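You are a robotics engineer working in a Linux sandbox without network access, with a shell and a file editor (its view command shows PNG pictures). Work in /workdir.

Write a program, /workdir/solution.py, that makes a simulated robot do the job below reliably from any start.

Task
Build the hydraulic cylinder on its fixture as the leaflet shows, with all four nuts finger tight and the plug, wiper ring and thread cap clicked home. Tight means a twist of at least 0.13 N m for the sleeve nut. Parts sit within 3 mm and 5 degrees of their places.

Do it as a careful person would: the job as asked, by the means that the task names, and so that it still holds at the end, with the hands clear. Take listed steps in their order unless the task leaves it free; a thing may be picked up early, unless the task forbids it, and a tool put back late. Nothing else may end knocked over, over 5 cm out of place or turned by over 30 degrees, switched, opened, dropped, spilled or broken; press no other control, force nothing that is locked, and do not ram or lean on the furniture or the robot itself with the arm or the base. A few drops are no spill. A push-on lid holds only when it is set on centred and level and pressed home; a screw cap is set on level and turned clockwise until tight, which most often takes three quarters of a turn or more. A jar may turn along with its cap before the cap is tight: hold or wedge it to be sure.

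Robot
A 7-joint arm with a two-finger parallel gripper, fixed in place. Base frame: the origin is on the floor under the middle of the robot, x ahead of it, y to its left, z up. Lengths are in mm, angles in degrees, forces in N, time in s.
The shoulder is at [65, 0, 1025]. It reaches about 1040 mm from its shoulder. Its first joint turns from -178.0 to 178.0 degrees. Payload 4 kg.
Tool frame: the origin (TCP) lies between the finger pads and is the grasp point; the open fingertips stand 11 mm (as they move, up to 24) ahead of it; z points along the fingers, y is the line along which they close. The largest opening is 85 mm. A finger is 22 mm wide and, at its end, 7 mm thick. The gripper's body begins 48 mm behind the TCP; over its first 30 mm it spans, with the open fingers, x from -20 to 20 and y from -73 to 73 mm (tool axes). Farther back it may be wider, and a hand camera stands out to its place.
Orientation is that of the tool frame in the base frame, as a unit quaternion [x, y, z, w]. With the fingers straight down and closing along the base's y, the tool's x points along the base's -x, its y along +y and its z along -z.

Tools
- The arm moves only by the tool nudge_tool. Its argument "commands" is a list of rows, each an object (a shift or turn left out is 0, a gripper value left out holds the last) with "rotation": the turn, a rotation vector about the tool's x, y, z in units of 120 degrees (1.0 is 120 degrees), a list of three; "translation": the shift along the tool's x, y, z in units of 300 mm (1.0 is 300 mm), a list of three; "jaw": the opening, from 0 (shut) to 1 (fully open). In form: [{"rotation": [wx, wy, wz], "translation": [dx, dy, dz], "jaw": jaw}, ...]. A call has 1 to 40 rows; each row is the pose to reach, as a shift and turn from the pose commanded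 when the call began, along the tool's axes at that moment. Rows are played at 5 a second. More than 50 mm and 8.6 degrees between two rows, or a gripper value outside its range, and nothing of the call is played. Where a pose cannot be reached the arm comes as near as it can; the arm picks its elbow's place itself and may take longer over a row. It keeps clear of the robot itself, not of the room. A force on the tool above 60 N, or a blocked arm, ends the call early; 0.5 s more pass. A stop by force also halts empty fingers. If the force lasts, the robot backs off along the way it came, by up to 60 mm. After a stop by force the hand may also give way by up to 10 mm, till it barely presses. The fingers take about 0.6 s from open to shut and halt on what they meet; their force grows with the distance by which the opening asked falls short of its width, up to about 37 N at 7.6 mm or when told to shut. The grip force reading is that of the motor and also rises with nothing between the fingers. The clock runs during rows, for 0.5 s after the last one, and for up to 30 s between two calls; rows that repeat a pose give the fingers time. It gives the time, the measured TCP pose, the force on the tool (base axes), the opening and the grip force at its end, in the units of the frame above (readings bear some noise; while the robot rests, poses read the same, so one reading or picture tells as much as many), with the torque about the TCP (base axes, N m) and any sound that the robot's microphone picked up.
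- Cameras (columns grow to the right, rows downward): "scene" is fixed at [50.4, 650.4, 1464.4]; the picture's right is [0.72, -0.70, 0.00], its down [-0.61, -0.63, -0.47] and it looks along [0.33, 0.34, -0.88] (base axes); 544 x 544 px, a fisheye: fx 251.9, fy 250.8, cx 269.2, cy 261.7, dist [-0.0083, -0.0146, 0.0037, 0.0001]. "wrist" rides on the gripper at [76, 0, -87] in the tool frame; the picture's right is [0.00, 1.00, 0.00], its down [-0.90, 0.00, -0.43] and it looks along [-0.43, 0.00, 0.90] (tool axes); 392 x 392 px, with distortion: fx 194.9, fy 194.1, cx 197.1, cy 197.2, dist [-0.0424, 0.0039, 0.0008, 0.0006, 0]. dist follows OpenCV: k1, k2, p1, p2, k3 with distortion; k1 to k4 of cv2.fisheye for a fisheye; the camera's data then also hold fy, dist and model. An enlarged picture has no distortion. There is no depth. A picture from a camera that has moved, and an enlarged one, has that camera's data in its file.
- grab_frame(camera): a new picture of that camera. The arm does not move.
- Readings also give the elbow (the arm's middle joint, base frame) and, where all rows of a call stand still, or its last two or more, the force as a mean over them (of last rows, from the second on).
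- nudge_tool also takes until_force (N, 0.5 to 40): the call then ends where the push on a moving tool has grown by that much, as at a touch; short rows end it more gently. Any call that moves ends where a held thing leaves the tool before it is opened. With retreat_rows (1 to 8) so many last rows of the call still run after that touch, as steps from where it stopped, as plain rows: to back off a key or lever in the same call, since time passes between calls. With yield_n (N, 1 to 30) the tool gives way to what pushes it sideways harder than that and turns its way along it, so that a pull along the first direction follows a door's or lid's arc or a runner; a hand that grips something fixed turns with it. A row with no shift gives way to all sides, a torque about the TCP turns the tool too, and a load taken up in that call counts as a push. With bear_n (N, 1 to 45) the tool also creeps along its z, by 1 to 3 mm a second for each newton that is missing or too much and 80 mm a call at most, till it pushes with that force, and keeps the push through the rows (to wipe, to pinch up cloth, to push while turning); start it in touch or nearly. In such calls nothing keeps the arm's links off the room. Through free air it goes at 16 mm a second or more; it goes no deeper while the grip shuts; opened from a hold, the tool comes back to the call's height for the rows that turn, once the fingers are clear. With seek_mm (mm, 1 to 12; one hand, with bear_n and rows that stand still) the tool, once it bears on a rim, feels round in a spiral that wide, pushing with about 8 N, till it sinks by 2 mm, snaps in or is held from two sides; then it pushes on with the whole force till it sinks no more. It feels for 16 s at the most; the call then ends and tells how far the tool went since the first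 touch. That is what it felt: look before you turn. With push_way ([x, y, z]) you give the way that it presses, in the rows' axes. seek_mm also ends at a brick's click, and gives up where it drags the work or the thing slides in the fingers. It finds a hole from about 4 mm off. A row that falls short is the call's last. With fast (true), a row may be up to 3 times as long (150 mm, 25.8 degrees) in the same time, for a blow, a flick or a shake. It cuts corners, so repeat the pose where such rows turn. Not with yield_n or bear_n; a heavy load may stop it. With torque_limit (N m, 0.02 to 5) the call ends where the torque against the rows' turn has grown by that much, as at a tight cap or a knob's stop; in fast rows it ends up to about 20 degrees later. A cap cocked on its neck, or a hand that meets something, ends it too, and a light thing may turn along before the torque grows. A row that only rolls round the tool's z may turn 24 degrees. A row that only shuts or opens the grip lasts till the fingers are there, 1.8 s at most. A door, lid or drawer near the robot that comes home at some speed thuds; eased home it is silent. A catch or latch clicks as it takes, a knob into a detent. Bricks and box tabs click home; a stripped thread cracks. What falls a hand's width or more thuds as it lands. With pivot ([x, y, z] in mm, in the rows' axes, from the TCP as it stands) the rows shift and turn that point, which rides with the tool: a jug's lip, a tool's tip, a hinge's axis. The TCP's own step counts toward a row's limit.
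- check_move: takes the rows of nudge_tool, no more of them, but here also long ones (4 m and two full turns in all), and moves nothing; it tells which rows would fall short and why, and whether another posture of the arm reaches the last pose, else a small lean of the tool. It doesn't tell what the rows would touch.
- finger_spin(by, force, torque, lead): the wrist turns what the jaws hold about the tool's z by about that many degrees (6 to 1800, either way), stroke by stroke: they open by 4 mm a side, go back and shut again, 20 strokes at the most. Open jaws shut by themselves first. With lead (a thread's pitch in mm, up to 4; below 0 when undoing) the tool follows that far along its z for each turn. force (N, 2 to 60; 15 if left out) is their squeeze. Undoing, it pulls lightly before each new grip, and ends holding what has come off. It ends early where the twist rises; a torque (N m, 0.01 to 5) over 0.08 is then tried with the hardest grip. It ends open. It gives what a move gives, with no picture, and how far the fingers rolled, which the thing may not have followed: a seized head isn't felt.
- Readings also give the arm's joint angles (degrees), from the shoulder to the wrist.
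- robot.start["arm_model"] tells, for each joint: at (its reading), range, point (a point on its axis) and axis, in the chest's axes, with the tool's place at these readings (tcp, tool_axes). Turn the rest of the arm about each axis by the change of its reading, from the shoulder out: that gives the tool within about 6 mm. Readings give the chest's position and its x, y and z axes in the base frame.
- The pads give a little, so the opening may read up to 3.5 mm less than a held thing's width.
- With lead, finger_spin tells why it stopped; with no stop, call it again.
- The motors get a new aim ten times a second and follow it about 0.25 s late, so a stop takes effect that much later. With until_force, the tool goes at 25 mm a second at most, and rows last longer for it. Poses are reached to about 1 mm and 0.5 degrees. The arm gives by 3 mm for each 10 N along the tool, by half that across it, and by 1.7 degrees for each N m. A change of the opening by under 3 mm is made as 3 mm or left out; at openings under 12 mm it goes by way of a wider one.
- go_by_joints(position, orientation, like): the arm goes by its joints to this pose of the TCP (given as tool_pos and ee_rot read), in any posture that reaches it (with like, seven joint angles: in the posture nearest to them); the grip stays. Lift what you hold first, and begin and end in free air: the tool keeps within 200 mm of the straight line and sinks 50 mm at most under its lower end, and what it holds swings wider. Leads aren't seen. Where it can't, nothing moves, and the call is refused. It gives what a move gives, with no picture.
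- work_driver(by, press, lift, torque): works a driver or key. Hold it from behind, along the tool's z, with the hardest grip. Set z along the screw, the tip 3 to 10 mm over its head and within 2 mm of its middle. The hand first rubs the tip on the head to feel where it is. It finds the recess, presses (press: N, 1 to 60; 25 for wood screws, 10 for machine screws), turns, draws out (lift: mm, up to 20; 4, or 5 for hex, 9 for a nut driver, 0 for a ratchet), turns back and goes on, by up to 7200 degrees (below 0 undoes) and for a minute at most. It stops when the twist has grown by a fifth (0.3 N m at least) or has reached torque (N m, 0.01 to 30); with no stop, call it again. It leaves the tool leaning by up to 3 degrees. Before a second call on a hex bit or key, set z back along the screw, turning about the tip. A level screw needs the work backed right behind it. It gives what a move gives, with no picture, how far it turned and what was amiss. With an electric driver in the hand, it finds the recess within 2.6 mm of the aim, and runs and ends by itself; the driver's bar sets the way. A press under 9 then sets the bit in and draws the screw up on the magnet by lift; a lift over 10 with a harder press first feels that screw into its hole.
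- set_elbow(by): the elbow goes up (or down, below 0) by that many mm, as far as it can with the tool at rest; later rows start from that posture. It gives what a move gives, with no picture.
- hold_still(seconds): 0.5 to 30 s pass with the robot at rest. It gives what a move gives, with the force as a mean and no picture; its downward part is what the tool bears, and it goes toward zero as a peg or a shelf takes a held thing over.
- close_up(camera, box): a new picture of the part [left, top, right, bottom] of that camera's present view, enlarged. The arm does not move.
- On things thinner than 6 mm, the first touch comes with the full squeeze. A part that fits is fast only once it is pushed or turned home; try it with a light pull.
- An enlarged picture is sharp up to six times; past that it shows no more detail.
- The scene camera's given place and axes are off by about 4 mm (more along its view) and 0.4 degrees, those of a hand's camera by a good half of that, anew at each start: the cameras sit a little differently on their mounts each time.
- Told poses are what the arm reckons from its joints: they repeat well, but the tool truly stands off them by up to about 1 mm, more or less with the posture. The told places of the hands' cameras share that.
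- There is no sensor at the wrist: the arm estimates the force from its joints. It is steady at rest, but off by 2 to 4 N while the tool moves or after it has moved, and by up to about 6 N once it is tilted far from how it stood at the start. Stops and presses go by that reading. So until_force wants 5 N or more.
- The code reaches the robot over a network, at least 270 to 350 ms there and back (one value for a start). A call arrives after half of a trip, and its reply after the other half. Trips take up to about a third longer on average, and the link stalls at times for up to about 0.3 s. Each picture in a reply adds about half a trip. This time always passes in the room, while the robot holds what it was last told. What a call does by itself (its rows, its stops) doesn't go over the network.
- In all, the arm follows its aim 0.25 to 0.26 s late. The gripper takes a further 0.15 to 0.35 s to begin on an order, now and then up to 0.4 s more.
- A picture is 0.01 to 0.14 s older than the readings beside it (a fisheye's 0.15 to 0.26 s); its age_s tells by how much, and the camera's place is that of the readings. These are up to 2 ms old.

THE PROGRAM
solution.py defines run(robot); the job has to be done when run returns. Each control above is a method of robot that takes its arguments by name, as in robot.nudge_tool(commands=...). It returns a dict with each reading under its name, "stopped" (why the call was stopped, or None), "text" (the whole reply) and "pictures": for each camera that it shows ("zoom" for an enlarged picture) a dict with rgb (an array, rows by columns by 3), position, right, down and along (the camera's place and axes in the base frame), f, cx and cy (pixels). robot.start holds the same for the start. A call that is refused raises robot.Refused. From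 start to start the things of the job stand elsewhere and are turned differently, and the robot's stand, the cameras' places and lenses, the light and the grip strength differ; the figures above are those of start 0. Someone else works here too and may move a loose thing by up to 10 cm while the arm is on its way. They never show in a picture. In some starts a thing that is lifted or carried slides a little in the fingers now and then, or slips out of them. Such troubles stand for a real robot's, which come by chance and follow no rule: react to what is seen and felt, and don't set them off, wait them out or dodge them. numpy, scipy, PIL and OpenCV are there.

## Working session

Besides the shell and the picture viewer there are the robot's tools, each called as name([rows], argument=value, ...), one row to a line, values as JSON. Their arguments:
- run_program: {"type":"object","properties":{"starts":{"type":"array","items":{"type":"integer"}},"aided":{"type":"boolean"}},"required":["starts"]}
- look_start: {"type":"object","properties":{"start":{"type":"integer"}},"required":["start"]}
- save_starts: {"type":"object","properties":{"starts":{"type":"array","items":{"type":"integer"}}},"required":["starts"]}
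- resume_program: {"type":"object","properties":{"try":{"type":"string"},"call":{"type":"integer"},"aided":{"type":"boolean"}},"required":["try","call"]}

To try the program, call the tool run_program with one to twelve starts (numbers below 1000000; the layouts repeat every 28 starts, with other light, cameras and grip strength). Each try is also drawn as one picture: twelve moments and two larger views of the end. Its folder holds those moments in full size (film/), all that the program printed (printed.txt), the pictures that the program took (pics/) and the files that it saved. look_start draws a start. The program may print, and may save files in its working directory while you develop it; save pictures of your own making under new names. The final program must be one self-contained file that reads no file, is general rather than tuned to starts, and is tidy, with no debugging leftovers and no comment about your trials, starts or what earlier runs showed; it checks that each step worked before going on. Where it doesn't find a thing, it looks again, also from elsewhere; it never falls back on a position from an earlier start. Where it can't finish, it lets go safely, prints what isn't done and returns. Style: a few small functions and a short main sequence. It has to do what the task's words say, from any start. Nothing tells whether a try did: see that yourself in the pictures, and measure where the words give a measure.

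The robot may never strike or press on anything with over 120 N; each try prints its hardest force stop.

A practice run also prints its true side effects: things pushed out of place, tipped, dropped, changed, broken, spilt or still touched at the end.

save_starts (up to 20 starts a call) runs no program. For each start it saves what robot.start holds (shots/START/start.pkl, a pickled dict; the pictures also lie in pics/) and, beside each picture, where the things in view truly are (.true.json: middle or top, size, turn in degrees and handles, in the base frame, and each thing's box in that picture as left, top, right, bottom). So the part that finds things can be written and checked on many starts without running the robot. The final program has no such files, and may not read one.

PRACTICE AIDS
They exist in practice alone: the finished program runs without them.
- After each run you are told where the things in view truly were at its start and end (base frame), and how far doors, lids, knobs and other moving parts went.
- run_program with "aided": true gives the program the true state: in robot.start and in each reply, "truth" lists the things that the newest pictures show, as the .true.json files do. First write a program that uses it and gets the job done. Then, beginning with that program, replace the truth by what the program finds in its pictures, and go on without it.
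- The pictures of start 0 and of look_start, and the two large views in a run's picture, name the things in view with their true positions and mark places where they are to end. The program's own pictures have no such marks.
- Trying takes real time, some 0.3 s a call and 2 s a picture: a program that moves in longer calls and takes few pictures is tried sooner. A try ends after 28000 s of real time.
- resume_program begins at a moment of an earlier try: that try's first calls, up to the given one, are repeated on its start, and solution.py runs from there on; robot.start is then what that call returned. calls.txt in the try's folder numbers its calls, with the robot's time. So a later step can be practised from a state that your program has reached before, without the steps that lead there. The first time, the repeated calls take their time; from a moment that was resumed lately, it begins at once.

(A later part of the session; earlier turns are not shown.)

```bash
cd /workdir && cat src/a_geometry.py src/b_vision.py
```

```text
"""Builds the hydraulic cylinder on its fixture, in the order of the leaflet.

Poses are 4x4 matrices in the base frame (mm). A part's frame sits in the middle of its foot,
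z along its axis. Parts are found by matching their outlines to the wrist camera's pictures.
"""
import re
from dataclasses import dataclass
from itertools import product

import cv2
import numpy as np
from numpy.linalg import inv, norm
from scipy.optimize import least_squares
from scipy.spatial import cKDTree
from scipy.spatial.transform import Rotation


class Failed(Exception):
    """A step did not work out."""


class Lost(Failed):
    """A part is not where it should be, in the fingers or on the bench."""


# ---------------------------------------------------------------- poses

def frame(position=(0, 0, 0), turn=(0, 0, 0)):
    """A pose from a position and a rotation vector in degrees."""
    pose = np.eye(4)
    pose[:3, :3] = cv2.Rodrigues(np.radians(np.array(turn, float)))[0]
    pose[:3, 3] = position
    return pose


def upright(position, yaw=0):
    return frame(position, (0, 0, yaw))


def pointing(position, yaw, lean=0):
    """Fingers down, the camera on the side `yaw`, the fingertips leaning towards that side."""
    return upright(position, yaw) @ frame(turn=(0, -lean, 0)) @ frame(turn=(180, 0, 0))


def raised(pose, by):
    return frame((0, 0, by)) @ pose


def apply(pose, points):
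    return np.asarray(points, float) @ pose[:3, :3].T + pose[:3, 3]


def turn_of(pose):
    return Rotation.from_matrix(pose[:3, :3]).as_rotvec(degrees=True)


def yaw_of(pose):
    return np.degrees(np.arctan2(pose[1, 0], pose[0, 0]))


def wrap(angle, period=360):
    return (angle + period / 2) % period - period / 2


def direction(angle):
    angle = np.radians(angle)
    return np.stack([np.cos(angle), np.sin(angle), 0 * angle], -1)


def grid(reach, step):
    """Offsets in the plane, within `reach` of the origin."""
    ticks = np.arange(-(reach // step), reach // step + 1) * step
    points = np.stack(np.meshgrid(ticks, ticks, [0]), -1).reshape(-1, 3)
    return points[norm(points, axis=1) <= reach]


# ---------------------------------------------------------------- shapes

class Lathe:
    """A body or a bore: a round or many-sided section whose (radius, height) follow a profile."""

    def __init__(self, *profile, sides=0, at=(0, 0), squash=1, bore=False):
        self.radii, self.heights = np.array(profile, float).T
        self.sides, self.bore = sides, bore
        self.at, self.scale = np.array([*at, 0.0]), np.array([1, squash, 1])

    def holds(self, points, margin):
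        local = (points - self.at) / self.scale
        if self.sides:
            distance = (local @ direction(np.arange(self.sides) * 360 / self.sides).T).max(-1)
        else:
            distance = np.hypot(local[..., 0], local[..., 1])
        below, above = (np.interp(local[..., 2] + step, self.heights, self.radii, left=-1, right=-1)
                        for step in (-margin, margin))
        return distance < (np.minimum if margin > 0 else np.maximum)(below, above) - margin

    def rim(self, radius, height, span=0.8):
        """Points and tangents round one section, over `span` of each side."""
        if self.sides:
            count = int(np.clip(radius / 2.5, 6, 14))
            angles = np.repeat(np.arange(self.sides) * 360 / self.sides, count)
            along = np.tile(np.linspace(-span, span, count), self.sides) * np.tan(np.pi / self.sides)
        else:
            angles = np.linspace(0, 360, int(np.clip(4 * radius, 20, 60)), endpoint=False)
            along = 0 * angles
        tangents = direction(angles + 90)
        points = radius * (direction(angles) + along[:, None] * tangents) * self.scale
        return points + self.at + (0, 0, height), tangents

    def edges(self, eye):
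        """As seen from `eye`: its rims, a round body's flanks and, in a view from the side, a hexagon's corners."""
        found = [self.rim(*corner) for corner in zip(self.radii, self.heights)]
        x, y, z = eye - self.at
        lengthwise = self.sides == 6 and np.hypot(x, y) > abs(z) or not (self.sides or self.bore)
        for i in np.flatnonzero(np.diff(self.heights) > 4) if lengthwise else ():
            low, high = self.heights[i:i + 2]
            heights = np.linspace(low, high, 12 if self.sides else int(np.clip(high - low, 6, 24)))[1:-1]
            radii = np.interp(heights, self.heights, self.radii)
            if self.sides:
                angles, radii = range(30, 360, 60), radii / np.cos(np.pi / 6)
            else:
                graze = np.arccos(np.minimum(radii / max(np.hypot(x, y), 1e-6), 1))
                angles = np.degrees(np.arctan2(y, x) + np.array([-graze, graze]))
            for angle in angles:
                points = radii[:, None] * direction(angle) + self.at + heights[:, None] * (0, 0, 1)
                found.append((points, np.tile((0, 0, 1.0), (len(heights), 1))))
        return found


class Shape:
    """Bodies with bores taken out of them. It looks the same after a turn by `period` about its axis."""

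    def __init__(self, *lathes, period=1):
        self.lathes, self.period = lathes, period
        self.height = max(lathe.heights[-1] for lathe in lathes)
        self.hull = np.vstack([lathe.rim(np.interp(z, lathe.heights, lathe.radii), z, 1)[0][::2]
                               for lathe in lathes if not lathe.bore
                               for z in np.r_[np.arange(lathe.heights[0], lathe.heights[-1], 8), lathe.heights - 0.01]])
        self.radius = norm(self.hull[:, :2], axis=1).max()
        self.size = np.hypot(self.radius, self.height / 2)

    def holds(self, points):
        inside = np.zeros(points.shape[:-1], bool)
        for lathe in self.lathes:
            inside = inside & ~lathe.holds(points, -0.15) if lathe.bore else inside | lathe.holds(points, 0.15)
        return inside

    def resting(self, place, turned):
        """Its pose on a level surface with its middle over `place`, turned like the pose `turned`."""
        pose = frame(turn=turn_of(turned)) @ frame((0, 0, -self.height / 2))
        return frame(place) @ raised(pose, -apply(pose, self.hull)[:, 2].min())

    def edges(self, eye):
        """Points and tangents of the edges that the shape doesn't hide from `eye`."""
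        points, tangents = map(np.vstack, zip(*(edge for lathe in self.lathes for edge in lathe.edges(eye))))
        seen = ~self.holds(sight_lines(points, eye, 2 * self.size)).any(1)
        return points[seen], tangents[seen]


def sight_lines(points, eye, length=150):
    rays = eye - points
    steps = np.r_[np.geomspace(0.4, 16, 16), np.arange(20, min(length, 150), 4)]
    return points[:, None] + (rays / norm(rays, axis=1, keepdims=True))[:, None] * steps[:, None]


TIE_RODS = ((30, 30), (-30, -30), (30, -30), (-30, 30))
PORT = (82, 0)
FIXTURE = Shape(
    Lathe((92.5, 7.9), (92.5, 8), sides=4, at=(22.4, 0), squash=55 / 92.5),
    Lathe((40, 8), (40, 32), sides=4),
    Lathe((19.6, 32), (19.6, 41), (18.25, 44)),
    Lathe((10.5, 30), (10.5, 36.8), at=PORT),
    *(Lathe((4.8, 32), (4.8, 140.3), (4, 141.3), at=rod) for rod in TIE_RODS),
    Lathe((7, 36.7), (7, 36.8), at=PORT, bore=True))
# Points on top of the fixture's plate, block, pipe, spigot and bolts.
TOPS = np.vstack([*product(range(-70, 116, 5), range(-55, 56, 5), [8]), *product(*[range(-40, 41, 5)] * 2, [32]),
                  *product(range(40, 76, 5), (-5, 0, 5), [27]), grid(18, 4) + (0, 0, 44),
                  *(grid(7, 3.5) + bolt for bolt in product((-58, 103), (-43, 43), [13]))])
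SHAPES = {
    "port plug": Shape(Lathe((5.1, 0), (6, 1.5), (6, 9), (9.4, 9), (9.4, 20.2), (8.6, 21))),
    "barrel seal": Shape(Lathe((24.4, 0), (24.4, 5)), Lathe((20.4, 0), (20.4, 5), bore=True)),
    "cylinder barrel": Shape(Lathe((24.5, 0), (24.5, 70)), Lathe((20, 0), (20, 70), bore=True)),
    "piston rod": Shape(Lathe((19.4, 0), (19.4, 5.5), (19.4, 10.5), (19.4, 16), (8, 16), (8, 121), (6.5, 123),
                              (4.9, 123), (4.9, 135), (4.2, 136))),
    "stop tube": Shape(Lathe((14.8, 0), (14.8, 22)), Lathe((8.5, 0), (8.5, 21), (9.3, 22), bore=True)),
    "gland bush": Shape(Lathe((18.4, 0), (19.6, 3), (19.6, 8), (24.4, 8), (24.4, 17)),
                        Lathe((8.4, 0), (8.4, 16), (9.3, 17), bore=True)),
    "head cap": Shape(Lathe((40, 0), (40, 16.5), sides=4), Lathe((14, 16.5), (14, 28)),
                      Lathe((8.6, 0), (8.6, 16.5), (8.6, 28), bore=True),
                      *(Lathe((5.5, 0), (5.5, 16.5), at=rod, bore=True) for rod in TIE_RODS), period=90),
    "sleeve nut": Shape(Lathe((8.6, 0), (8.6, 20), sides=6), Lathe((5.15, 0), (5.15, 20), bore=True), period=60),
    "wiper ring": Shape(Lathe((13, 0), (13, 10)), Lathe((8.4, 0), (8.4, 9), (9.3, 10), bore=True)),
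    "thread cap": Shape(Lathe((9, 0), (9, 15), (9, 18), (8, 19)), Lathe((6.1, 0), (5, 1.1), (5, 15), bore=True)),
    "seal rest": Shape(Lathe((12, 0), (12, 12), sides=4, squash=38 / 12), period=180),
    "fixture": FIXTURE,
}


@dataclass(eq=False)
class Part:
    name: str
    pose: np.ndarray
    score: float = 1

    @property
    def shape(self):
        return SHAPES[self.name]

    @property
    def foot(self):
        return self.pose[:3, 3]

    @property
    def middle(self):
        return apply(self.pose, (0, 0, self.shape.height / 2))

    @property
    def yaw(self):
        x, y = self.pose[:2, 2] if self.lying else (self.pose[1, 1], -self.pose[0, 1])
        return np.degrees(np.arctan2(y, x))

    @property
    def lying(self):
        return 30 < self.tilt < 150

    @property
    def tilt(self):
        return np.degrees(np.arccos(np.clip(self.pose[2, 2], -1, 1)))

    @property
    def hull(self):
        return apply(self.pose, self.shape.hull)


def fingertip(gap):
    """How far the fingertips stand ahead of the TCP at this opening."""
    return np.sqrt(57.15 ** 2 - (gap / 2 - 5.1) ** 2) - 32.6


def hand_boxes(gap):
    """The hand as boxes (low corner, high corner) in the tool frame."""
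    y, z = gap / 2, fingertip(gap)
    finger = [((-11, y, z - 12), (11, y + 7, z)),
              ((-11, y, z - 42), (11, y + 13, z - 12)),
              ((-20, y, -56), (20, y + 34, z - 42)),
              ((-20, 0, -85), (20, max(y + 32, 64), -50))]
    mirrored = [((low[0], -high[1], low[2]), (high[0], -low[1], high[2])) for low, high in finger]
    body = [((-40, -40, -200), (40, 40, -85)), ((-65, -18, -135), (-35, 18, -78)),
            ((60, -18, -125), (102, 18, -78)), ((35, -50, -170), (85, 50, -125)), ((-55, -55, -370), (55, 55, -200))]
    return np.array(finger + mirrored + body, float)


# ---------------------------------------------------------------- pictures

class Picture:
    """An enlarged picture of the wrist camera, with the hand's pose and opening at that time."""

    def __init__(self, data, tool, gap, mount):
        self.told = np.eye(4)
        self.told[:3] = np.column_stack([data[key] for key in ("right", "down", "along", "position")])
        self.camera, self.tool, self.gap, self.others = self.told @ mount, tool, gap, []
        self.f, self.centre = data["f"], np.array([data["cx"], data["cy"]])
        self.rgb = data["rgb"].astype(np.float32)
        self.soft = cv2.GaussianBlur(np.sqrt(self.rgb / 255), (0, 0), 0.8)

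    def project(self, points, camera=None):
        local = apply(inv(self.camera if camera is None else camera), points)
        return local[..., :2] / np.maximum(local[..., 2:], 1) * self.f + self.centre

    def shows(self, pixels):
        return ((pixels > 3) & (pixels < np.array(self.rgb.shape[1::-1]) - 4)).all(-1)

    def pixels_per_mm(self, point):
        return self.f / norm(point - self.camera[:3, 3])

    def outline(self, shape, pose):
        """The shape's edges that neither it, other parts nor the fingers hide: points, and normals in the picture."""
        eye = self.camera[:3, 3]
        points, tangents = shape.edges(apply(inv(pose), eye))
        start, end = apply(inv(self.tool) @ pose, points)[:, None, None], apply(inv(self.tool), eye)
        walls = (hand_boxes(self.gap)[:8] - start) / (end - start)
        hidden = (np.maximum(walls.min(2).max(2), 0.003) < walls.max(2).min(2)).any(1)
        for part in (part for part in self.others if part.shape is not shape):
            lines = sight_lines(apply(inv(part.pose) @ pose, points), apply(inv(part.pose), eye))
            hidden |= part.shape.holds(lines).any(1)
        points, tangents = points[~hidden], tangents[~hidden]
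        run = self.project(apply(pose, points + 0.1 * tangents)) - self.project(apply(pose, points))
        return points, run[:, ::-1] * (1, -1) / np.maximum(norm(run, axis=1, keepdims=True), 1e-9)

    def silhouette(self, shape, pose, margin=0):
        mask = np.zeros(self.rgb.shape[:2], np.uint8)
        for lathe in (lathe for lathe in shape.lathes if not lathe.bore):
            rims = [self.project(apply(pose, lathe.rim(*corner, 1)[0])) for corner in zip(lathe.radii, lathe.heights)]
            for pair in zip(rims, rims[1:]):
                cv2.fillConvexPoly(mask, cv2.convexHull(np.vstack(pair).round().astype(np.int32)), 1)
        return cv2.dilate(mask, np.ones((2 * margin + 1,) * 2)) > 0

    def ground(self, pixel, height):
        """The point at this height that the pixel shows."""
        ray = self.camera[:3, :3] @ np.r_[(pixel - self.centre) / self.f, 1]
        return self.camera[:3, 3] + ray * (height - self.camera[2, 3]) / ray[2]

    def edge_field(self, blur):
        """Per pixel the edge's direction as cosine and sine of twice its angle, fading on weak edges."""
        dx, dy = (cv2.Sobel(self.soft, -1, *order, scale=1 / 8) for order in ((1, 0), (0, 1)))
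        xx, yy, xy = (dx * dx).sum(2), (dy * dy).sum(2), (dx * dy).sum(2)
        return cv2.GaussianBlur(np.dstack([xx - yy, 2 * xy]) / (xx + yy + 0.015 ** 2)[..., None], (0, 0), blur)

    def nearest_edges(self, pixels, normals, reach):
        """Where an edge lies along each normal, and whether there is one."""
        steps = np.arange(-reach - 1, reach + 1.1, 0.5)
        line = sample(self.soft, pixels[:, None] + steps[:, None] * normals[:, None], cv2.INTER_CUBIC)
        slope, steps = norm(line[:, 2:] - line[:, :-2], axis=2), steps[2:-2]
        before, here, after = slope[:, :-2], slope[:, 1:-1], slope[:, 2:]
        appeal = ((here >= before) & (here >= after) & (here > 0.018)) * np.minimum(here, 0.06)
        best = np.arange(len(pixels)), np.argmax(appeal * np.exp(-(steps / reach) ** 2), 1)
        fraction = (after - before)[best] / np.maximum((2 * here - before - after)[best], 1e-9)
        offsets = steps[best[1]] + 0.25 * np.clip(fraction, -1, 1)
        return pixels + offsets[:, None] * normals, (appeal[best] > 0) & self.shows(pixels)


def sample(image, pixels, how=cv2.INTER_LINEAR):
    return cv2.remap(image, pixels.astype(np.float32), None, how)


def scan(picture, shape, poses, offsets, step):
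    """How well the outline agrees with the picture's edges, for each pose (rows) and shift (columns)."""
    edges = picture.edge_field(max(0.4 * step * picture.pixels_per_mm(poses[0][:3, 3]), 0.5))
    shifts = (offsets @ picture.camera[:3, :3]).T.astype(np.float32)[..., None]
    f, (cx, cy) = np.float32(picture.f), picture.centre.astype(np.float32)
    scores = np.zeros((len(poses), len(offsets)))
    for row, pose in zip(scores, poses):
        points, normals = picture.outline(shape, pose)
        if len(points):
            every = slice(None, None, len(points) // 120 + 1)
            x, y, depth = apply(inv(picture.camera) @ pose, points[every]).T.astype(np.float32)[:, None] + shifts
            nx, ny = normals[every].T
            wanted = np.c_[nx * nx - ny * ny, 2 * nx * ny].astype(np.float32)
            found = cv2.remap(edges, f * x / depth + cx, f * y / depth + cy, cv2.INTER_LINEAR)
            row[:] = found.reshape(len(offsets), -1) @ wanted.ravel() / len(wanted)
    return scores


def best_match(pictures, shape, poses, reach, step):
    """The best of the poses, shifted sideways by `reach` at most."""
    offsets = grid(reach, step)
    scores = sum(scan(picture, shape, poses, offsets, step) for picture in pictures)
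    row, column = np.unravel_index(scores.argmax(), scores.shape)
    return frame(offsets[column]) @ poses[row]


def fit(pictures, shape, pose, spread=(1, 1, 0.05, 0.01, 0.01, 3), reaches=(4, 3, 2, 1.5)):
    """Refines a pose on the edges. `spread` tells how far it may shift and turn along the base's axes.

    Returns the pose and the share of the outline that was found.
    """
    spread, middle = np.array(spread, float), apply(pose, (0, 0, shape.height / 2))

    def moved(x):
        return frame(middle + x[:3], x[3:]) @ frame(-middle) @ pose

    def misses(x):
        return np.concatenate([((picture.project(apply(moved(x), points)) - edges) * normals).sum(1)
                               for picture, points, edges, normals in matches])

    x, share = np.zeros(6), 0
    for reach in reaches:
        matches, total = [], 0
        for picture in pictures:
            points, normals = picture.outline(shape, moved(x))
            if len(points):
                pixels = picture.project(apply(moved(x), points))
                edges, found = picture.nearest_edges(pixels, normals, reach)
                matches.append((picture, points[found], edges[found], normals[found]))
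                total += max(picture.shows(pixels).sum(), 25)
        if not total:
            break
        for _ in range(3):
            miss = misses(x)
            slopes = np.array([misses(x + step) - miss for step in np.eye(6) * 1e-3]) * 1e3
            weighted = slopes / (reach ** 2 / 4 + 4 * miss ** 2)
            x = x - np.linalg.solve(weighted @ slopes.T + np.diag(spread ** -2), weighted @ miss + x / spread ** 2)
        share = (abs(misses(x)) < 1).sum() / total
    return moved(x), share


def flatten(picture, pose, half, step):
    """The picture laid onto the x-y plane of `pose`: colours, and the points they belong to."""
    x, y = np.meshgrid(*(np.arange(-size, size + step / 2, step) for size in half))
    points = apply(pose, np.dstack([x, y, 0 * x]))
    return sample(picture.rgb, picture.project(points)), points
```

```bash
cd /workdir && cat src/c_arm.py src/d_find.py src/d_parts.py
```

```text
# ---------------------------------------------------------------- the arm

SHOULDER = np.array([60, 0, 1025.0])
UPPER_ARM, FOREARM, WRIST_LENGTH, ARM_REACH = 421, 314, 310, 716
CAMERA = frame((76, 0, -87), (0, -25.45, 0)) @ frame(turn=(0, 0, 90))
OPEN, CARRYING, HIGH = 85, 990, 1080


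def heading(point):
    return np.degrees(np.arctan2(point[1] - SHOULDER[1], point[0] - SHOULDER[0]))


def polar(angle, radius, height):
    return (SHOULDER[0], SHOULDER[1], height) + radius * direction(angle)


def roll(tool):
    """About the last joint's angle: the tool's yaw against the arm's heading."""
    return wrap(yaw_of(tool) - heading(apply(tool, (0, 0, -WRIST_LENGTH))))


def overreach(tool):
    """How far the pose has to come inward to be reached with a bent elbow."""
    wrist = apply(tool, (0, 0, -WRIST_LENGTH)) - SHOULDER
    return norm(wrist[:2]) - np.sqrt(ARM_REACH ** 2 - wrist[2] ** 2)


def within_reach(tool):
    inward = -direction(heading(apply(tool, (0, 0, -WRIST_LENGTH))))
    return frame(inward * max(overreach(tool), 0)) @ tool


def reachable(tool):
    """Whether the pose leaves all joints some play, with the elbow up and the wrist bent downward."""
    wrist = apply(tool, (0, 0, -WRIST_LENGTH))
    span = norm(wrist - SHOULDER)
    if overreach(tool) > 0.1 or span < 320 or abs(roll(tool)) > 130:
        return False
    pitch = (np.arcsin((SHOULDER[2] - wrist[2]) / span)
             + np.arccos((FOREARM ** 2 + span ** 2 - UPPER_ARM ** 2) / (2 * FOREARM * span)))
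    forearm = upright(wrist, heading(wrist)) @ frame(turn=(0, np.degrees(pitch), 0))
    ahead, _, up = (inv(forearm) @ tool)[:3, 2]
    return ahead > -0.33 and up < -0.15


def backed(tool, by):
    return within_reach(tool @ frame((0, 0, -by)))


def facing(point, yaw, lean, distance, above=0):
    """The tool pose from which the camera sees `point` so many degrees above the picture's middle."""
    tool = pointing((0, 0, 0), yaw, lean)
    return frame(point - apply(tool @ CAMERA @ frame(turn=(above, 0, 0)), (0, 0, distance))) @ tool


def between(start, end, step=45.0, turn=8.0):
    """Poses along the straight way from start to end."""
    shift, spin = end[:3, 3] - start[:3, 3], turn_of(inv(start) @ end)
    count = int(max(norm(shift) / step, norm(spin) / turn)) + 1
    return [frame(shift * i / count) @ start @ frame(turn=spin * i / count) for i in range(1, count + 1)]


def swing(start, end, wrist):
    """Poses from start to end round the robot, turning the way that the last joint, now at `wrist`, allows."""
    def split(tool):
        level = upright((0, 0, 0), -yaw_of(tool)) @ tool @ frame(turn=(-180, 0, 0))
        return np.r_[heading(tool[:3, 3]), norm((tool[:3, 3] - SHOULDER)[:2]), tool[2, 3], 0, turn_of(level)]

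    def join(values):
        return upright(polar(*values[:3]), values[3]) @ frame(turn=values[4:]) @ frame(turn=(180, 0, 0))

    a, b = split(start), split(end)
    for values, tool, joint in ((a, start, wrist), (b, end, roll(end))):
        values[3] = values[0] + joint + wrap(yaw_of(tool) - values[0] - joint)
    change = b - a
    length = np.hypot(np.radians(change[0]) * max(a[1], b[1]), norm(change[1:3]))
    steps = np.linspace(a, b, int(max(length / 44, norm(change[3:]) / 7.8)) + 2)[1:]
    poses = [start] + [within_reach(join(values)) for values in steps]
    return [pose for pair in zip(poses, poses[1:]) for pose in between(*pair)]


def lookout(angle):
    return pointing(polar(angle, 460, HIGH + 50), angle, 10)


class Arm:
    """Moves the robot in the base frame and takes pictures."""

    def __init__(self, robot):
        self.robot, self.model = robot, robot.start["arm_model"]
        self.lens = robot.start["pictures"]["wrist"]
        self.mount, self.clicked = np.eye(4), False
        self.note(robot.start)

    def note(self, reply, aim=None):
        """Takes the readings. The commanded pose isn't told, so `aim` follows the measured one gently."""
        self.reply, self.gap = reply, reply["finger_gap"]
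        for sound in re.findall("snap|click|pop", str(reply.get("heard"))):
            self.clicked = sound != "pop"
        self.tool = self.aim = frame(reply["tool_pos"], Rotation.from_quat(reply["ee_rot"]).as_rotvec(degrees=True))
        if aim is not None and not reply["stopped"]:
            miss = inv(aim) @ self.tool
            if norm(miss[:3, 3]) < 1.6 and norm(turn_of(miss)) < 1.5:
                self.aim = aim @ frame(0.25 * miss[:3, 3], 0.25 * turn_of(miss))
        return reply

    def posture(self, tool):
        """Joint angles that reach the pose with the elbow up."""
        def miss(angles):
            pose = np.eye(4)
            pose[:3] = np.column_stack([*self.model["tool_axes"], self.model["tcp"]])
            joints = list(zip(angles, self.model["at"], self.model["point"], self.model["axis"]))
            for angle, at, point, axis in reversed(joints):
                pose = frame(point, np.multiply(axis, angle - at)) @ frame(np.negative(point)) @ pose
            off = inv(tool) @ frame(self.reply["chest position"]) @ pose
            return np.r_[off[:3, 3], 5 * turn_of(off), 0.05 * angles[2]]

        return least_squares(miss, [heading(tool[:3, 3]), 40, 0, 70, 0, 70, roll(tool)]).x

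    def unfold(self, tool):
        """Goes to a pose in free air by the joints, which puts the elbow up. False if there is no way."""
        try:
            self.note(self.robot.go_by_joints(position=tool[:3, 3].tolist(), like=self.posture(tool).tolist(),
                                              orientation=Rotation.from_matrix(tool[:3, :3]).as_quat().tolist()))
        except self.robot.Refused:
            return False
        return True

    def play(self, poses, jaw=None, **options):
        """Plays the poses as rows. False if the call was stopped."""
        while poses:
            poses, rows = between(self.aim, poses[0]) + poses[1:], []
            for pose in poses[:40]:
                change = inv(self.aim) @ pose
                if norm(turn_of(change)) > 160:
                    break
                rows.append({"translation": (change[:3, 3] / 300).tolist(),
                             "rotation": (turn_of(change) / 120).tolist(),
                             **({} if jaw is None else {"jaw": float(np.clip(jaw / OPEN, 0, 1))})})
            if self.note(self.robot.nudge_tool(commands=rows, **options), poses[len(rows) - 1])["stopped"]:
                return False
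            poses = poses[len(rows):]
        return True

    def move(self, tool, step=45.0, **options):
        return self.play(between(self.aim, tool, step), **options)

    def travel(self, tool, height, jaw=None):
        """Goes up to `height`, over to the pose and down to it. Where the joints run out, it starts anew high up."""
        for height in (height, HIGH, height):
            if abs(self.reply["joint angles"][2]) > 25:
                self.note(self.robot.set_elbow(by=300), self.aim)
            up, over = (within_reach(raised(pose, max(height - pose[2, 3], 0))) for pose in (self.aim, tool))
            rise = between(self.aim, up) + [up] if norm(up - self.aim) > 1 else []
            sink = between(over, tool) if over[2, 3] > tool[2, 3] + 1 else []
            if not self.play(rise + swing(up, over, self.reply["joint angles"][6]) + [over] + sink, jaw):
                raise (Lost if "left the tool" in self.reply["stopped"] else Failed)(self.reply["stopped"])
            if norm(self.tool[:3, 3] - tool[:3, 3]) < 8 and norm(turn_of(inv(tool) @ self.tool)) < 3:
                return
            LOG('    SHORT')
            self.shift(max(HIGH - self.tool[2, 3], 0))
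            self.unfold(lookout(heading(self.tool[:3, 3])))
        raise Failed("the arm fell short of a pose")

    def shift(self, height, step=20.0, **options):
        """Goes straight up or down."""
        return self.move(within_reach(raised(self.aim, height)), step, **options)

    def jaws(self, gap):
        self.play([self.aim] * 3, gap)

    def look(self, point, radius):
        """A picture of what lies within `radius` of `point`."""
        x, y, depth = apply(inv(self.tool @ CAMERA @ self.mount), point)
        lens, slope = self.lens, np.array([x, y]) / max(depth, 1)
        middle = slope * lens["f"] * (1 + lens["dist"][0] * min(slope @ slope, 2)) + (lens["cx"], lens["cy"])
        size = min(lens["rgb"].shape[:2])
        half = int(np.clip(radius * lens["f"] / max(depth, 1) * np.sqrt(1 + slope @ slope), size / 12, size / 2))
        left, top = (int(v) for v in np.clip(middle - half, 0, size - 2 * half))
        reply = self.robot.close_up(camera="wrist", box=[left, top, left + 2 * half, top + 2 * half])
        return Picture(reply["pictures"]["zoom"], self.tool, self.gap, self.mount)


# ---------------------------------------------------------------- finding things

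BENCH_HEIGHT = 740


def tones(rgb):
    """Brightness, redness and yellowness on a log scale, where the light only adds a constant."""
    red, green, blue = np.moveaxis(np.log(np.asarray(rgb, np.float32) + 6), -1, 0)
    return np.stack([(red + green + blue) / 3, red - green, green - blue], -1)


def spot_fixture(picture):
    """The fixture's rough pose in a wide picture, or None: a light block on a dark plate on wood."""
    centre = polar(heading(picture.tool[:3, 3]), 600, BENCH_HEIGHT + 20)
    rgb, points = flatten(picture, upright(centre), (560, 560), 4)
    spots = points[110:171, 110:171] - centre
    features = np.clip(tones(rgb) - np.median(tones(rgb[rgb.min(-1) > 0]), 0), -0.8, 0.8) * np.float32([1, 3, 3])
    guesses = []
    for yaw in range(0, 360, 10):
        local = apply(upright((0, 0, 0), -yaw), spots) + (0, 0, 8)
        pattern = np.zeros(spots.shape, np.float32)
        pattern[FIXTURE.lathes[0].holds(local, 0)] = (-0.5, -0.9, -0.9)
        pattern[FIXTURE.lathes[1].holds(local, 0)] = (0.4, -0.8, -0.5)
        _, score, _, (x, y) = cv2.minMaxLoc(cv2.matchTemplate(features, pattern, cv2.TM_CCOEFF_NORMED))
        guesses.append((score, yaw, (*points[y + 30, x + 30, :2], BENCH_HEIGHT)))
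    for _, yaw, position in sorted(guesses, reverse=True)[:6]:
        poses = [upright(position, yaw + turn) for turn in range(-9, 10, 3)]
        guess = best_match([picture], FIXTURE, poses, 20, 2.5)
        pose, share = fit([picture], FIXTURE, guess, (5, 5, 3, 0.01, 0.01, 3), (2, 1.5, 1.5))
        if share > 0.62:
            return pose
    return None


def search_fixture(arm):
    """The fixture's rough pose, and the hue of the wood round it."""
    for angle in (40, 75, 5, 110, -30):
        if not arm.unfold(lookout(angle)):
            arm.travel(lookout(angle), HIGH)
        picture = arm.look(apply(arm.tool @ CAMERA, (0, 0, 500)), 600)
        pose = spot_fixture(picture)
        if pose is not None:
            rgb, points = flatten(picture, pose, (250, 150), 5)
            return pose, np.median(tones(rgb[picture.shows(picture.project(points))]), 0)[1:]
    raise Failed("the fixture was not found")


def seat_camera(pictures, fixture, height_spread):
    """The fixture's pose and the camera's seat on the hand that together explain the pictures best."""
    marks = np.array([(*rod, z) for rod in TIE_RODS for z in (32, 141)] + [(*PORT, 37), (0, 0, 44)])
    guesses = [raised(fixture, z) @ upright((0, 0, 0), yaw) for z in (-9, -6, -3, 0, 3, 6, 9) for yaw in (-2, 0, 2)]
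    seen = []
    for picture in pictures:
        guess = best_match([picture], FIXTURE, guesses, 16, 1.5)
        pose, share = fit([picture], FIXTURE, guess, (3, 3, 3, 0.5, 0.5, 2))
        if share > 0.5:
            seen.append((picture, picture.project(apply(pose, marks))))
    if len(seen) < 3:
        raise Failed("the fixture could not be measured")

    def misses(x):
        points, seat = apply(fixture @ upright(x[:3], x[3]), marks), frame(x[4:7], x[7:])
        errors = [(picture.project(points, picture.told @ seat) - pixels).ravel() for picture, pixels in seen]
        return np.concatenate(errors + [x[2:3] / height_spread, x[4:7] / 4, x[7:] / 0.4])

    x = least_squares(misses, np.zeros(10), loss="soft_l1", x_scale="jac").x
    LOG('calib',len(seen),x.round(2),[round(float(np.sqrt((m**2).mean())),2) for m in misses(x)[:-7].reshape(len(seen),-1)])
    for picture in pictures:
        picture.camera = picture.told @ frame(x[4:7], x[7:])
    return fixture @ upright(x[:3], x[3]), frame(x[4:7], x[7:])


def measure_fixture(arm, fixture):
    """Refines the fixture's pose from views all round it and a touch, and learns how the camera sits on the hand."""
    middle, ahead = apply(fixture, (10, 0, 65)), heading(fixture[:3, 3])
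    pictures = []
    for turn, lean, distance in ((0, 28, 240), (-145, 0, 220), (-75, 0, 220), (0, 0, 220), (75, 0, 220), (145, 0, 220)):
        arm.travel(within_reach(facing(middle, ahead + turn, lean, distance)), 0)
        pictures.append(arm.look(middle, 100))
    fixture, arm.mount = seat_camera(pictures, fixture, 10)
    spigot = pointing(apply(fixture, (0, 0, 44 + fingertip(0))), yaw_of(fixture) + 90)
    arm.travel(raised(spigot, 5), fixture[2, 3] + 180, jaw=0)
    arm.shift(-16, 1.5, until_force=8)
    felt = arm.tool[2, 3] - spigot[2, 3]
    arm.shift(30)
    fixture, arm.mount = seat_camera(pictures, *((raised(fixture, felt), 0.02) if abs(felt) < 3 else (fixture, 10)))
    return fixture


REST_HEIGHT = 12
WOOD, GREY, RED, YELLOW, BLUE = range(5)
HUES = np.array([(0, 0), (-0.21, -0.22), (0.27, -0.2), (-0.1, 0.32), (-0.45, -0.55)])
COLOURS = {"port plug": (RED,), "piston rod": (GREY, RED), "gland bush": (YELLOW, GREY), "wiper ring": (BLUE, GREY),
           "thread cap": (YELLOW,)}
# The tilts at which a part may come to rest after a fall. The seal may lean on something.
FALLEN = {"port plug": (65, 90, 180), "barrel seal": (16, 22, 28), "cylinder barrel": (90,), "piston rod": (96,),
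          "stop tube": (90,), "gland bush": (90, 180), "head cap": (90, 180), "sleeve nut": (90,), "wiper ring": (90,),
          "thread cap": (90, 180)}


def colours(picture, wood):
    """Each pixel's colour, judged against the hue of the bench's wood."""
    hues = tones(cv2.GaussianBlur(picture.rgb, (0, 0), 0.8))[..., 1:] - wood
    return norm((hues[:, :, None] - HUES) * (2, 1), axis=3).argmin(2)


def filled(outline, like):
    return cv2.drawContours(np.zeros(like.shape, np.uint8), [outline], 0, 1, cv2.FILLED) > 0


def over_bench(painted):
    """The pixels within the bounds of the wood, which leaves the floor out."""
    wood = cv2.findNonZero(cv2.erode((painted == WOOD).astype(np.uint8), np.ones((9, 9))))
    return painted < 0 if wood is None else filled(cv2.convexHull(wood), painted)


def match(pictures, name, place, tilt, reach, step):
    """The part of this name and tilt that fits the pictures best, resting within `reach` of `place`."""
    shape = SHAPES[name]
    period = 360 if tilt % 180 else shape.period
    yaws = np.arange(0, period, min(np.degrees(3 / shape.size), 12))
    poses = [shape.resting(place, upright((0, 0, 0), yaw) @ frame(turn=(0, tilt, 0))) for yaw in yaws]
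    return Part(name, *fit(pictures, shape, best_match(pictures, shape, poses, reach, step)))


def attitudes(name, fallen=True):
    """The ways in which a part may rest, as (tilt, height above the bench)."""
    standing = [(0, 0), (0, REST_HEIGHT)] if name == "barrel seal" else [(0, 0)]
    return standing + [(tilt, 0) for tilt in FALLEN[name] if fallen]


def name_blob(picture, outline, painted, bench, wanted):
    """The part that explains a blob best, or None. Only the wanted part is also tried as fallen."""
    blob = filled(outline, painted)
    centre, radius = cv2.minEnclosingCircle(outline)
    place = picture.ground(np.array(centre), bench.level + 15)
    scale = picture.pixels_per_mm(place)
    matches = []
    for name in bench.missing() if radius < 110 * scale else ():
        shape, own = SHAPES[name], blob & np.isin(painted, COLOURS.get(name, GREY))
        if own.sum() < 25 * scale ** 2 or radius < 0.5 * shape.radius * scale:
            continue
        for tilt, height in attitudes(name, name == wanted):
            reach = abs(radius / scale - shape.size) + 16 if tilt else radius / scale + 8
            part = match([picture], name, (*place[:2], bench.level + height), tilt, reach, 1.5)
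            shown = picture.silhouette(shape, part.pose)
            overlap = (shown & (own | blob & (painted == WOOD))).sum() / (shown | blob).sum()
            DBG(name,tilt,part.score,overlap)
            if part.score > 0.35 and overlap > 0.15:
                matches.append(Part(name, part.pose, part.score * np.sqrt(overlap)))
    return max(matches, key=lambda part: part.score, default=None)


def spot_parts(picture, painted, bench, wanted):
    """The loose parts in a picture taken from above."""
    things, found = (painted != WOOD) & over_bench(painted), []
    for shape, pose in [(FIXTURE, bench.fixture)] + [(part.shape, part.pose) for part in bench.fitted]:
        things &= ~picture.silhouette(shape, pose, 3)
    for _ in range(40):
        outlines, _ = cv2.findContours(things.astype(np.uint8), cv2.RETR_EXTERNAL, cv2.CHAIN_APPROX_NONE)
        outline = max(outlines, key=cv2.contourArea, default=np.zeros((1, 1, 2), np.int32))
        place = picture.ground(outline.mean((0, 1)), bench.level)
        area = cv2.contourArea(outline) / picture.pixels_per_mm(place) ** 2
        if area < 60:
            break
        x, y, _ = apply(inv(bench.fixture), place)
        likely = area < 14000 and abs(x) < 620 and abs(y) < 330
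        part = name_blob(picture, outline, painted, bench, wanted) if likely else None
        if part is None:
            things &= ~filled(outline, things)
            continue
        things &= ~picture.silhouette(part.shape, part.pose, 3)
        if picture.shows(picture.project(part.hull)).mean() > 0.7 and (part.score > 0.35 or part.name == wanted):
            found.append(part)
    return found
```

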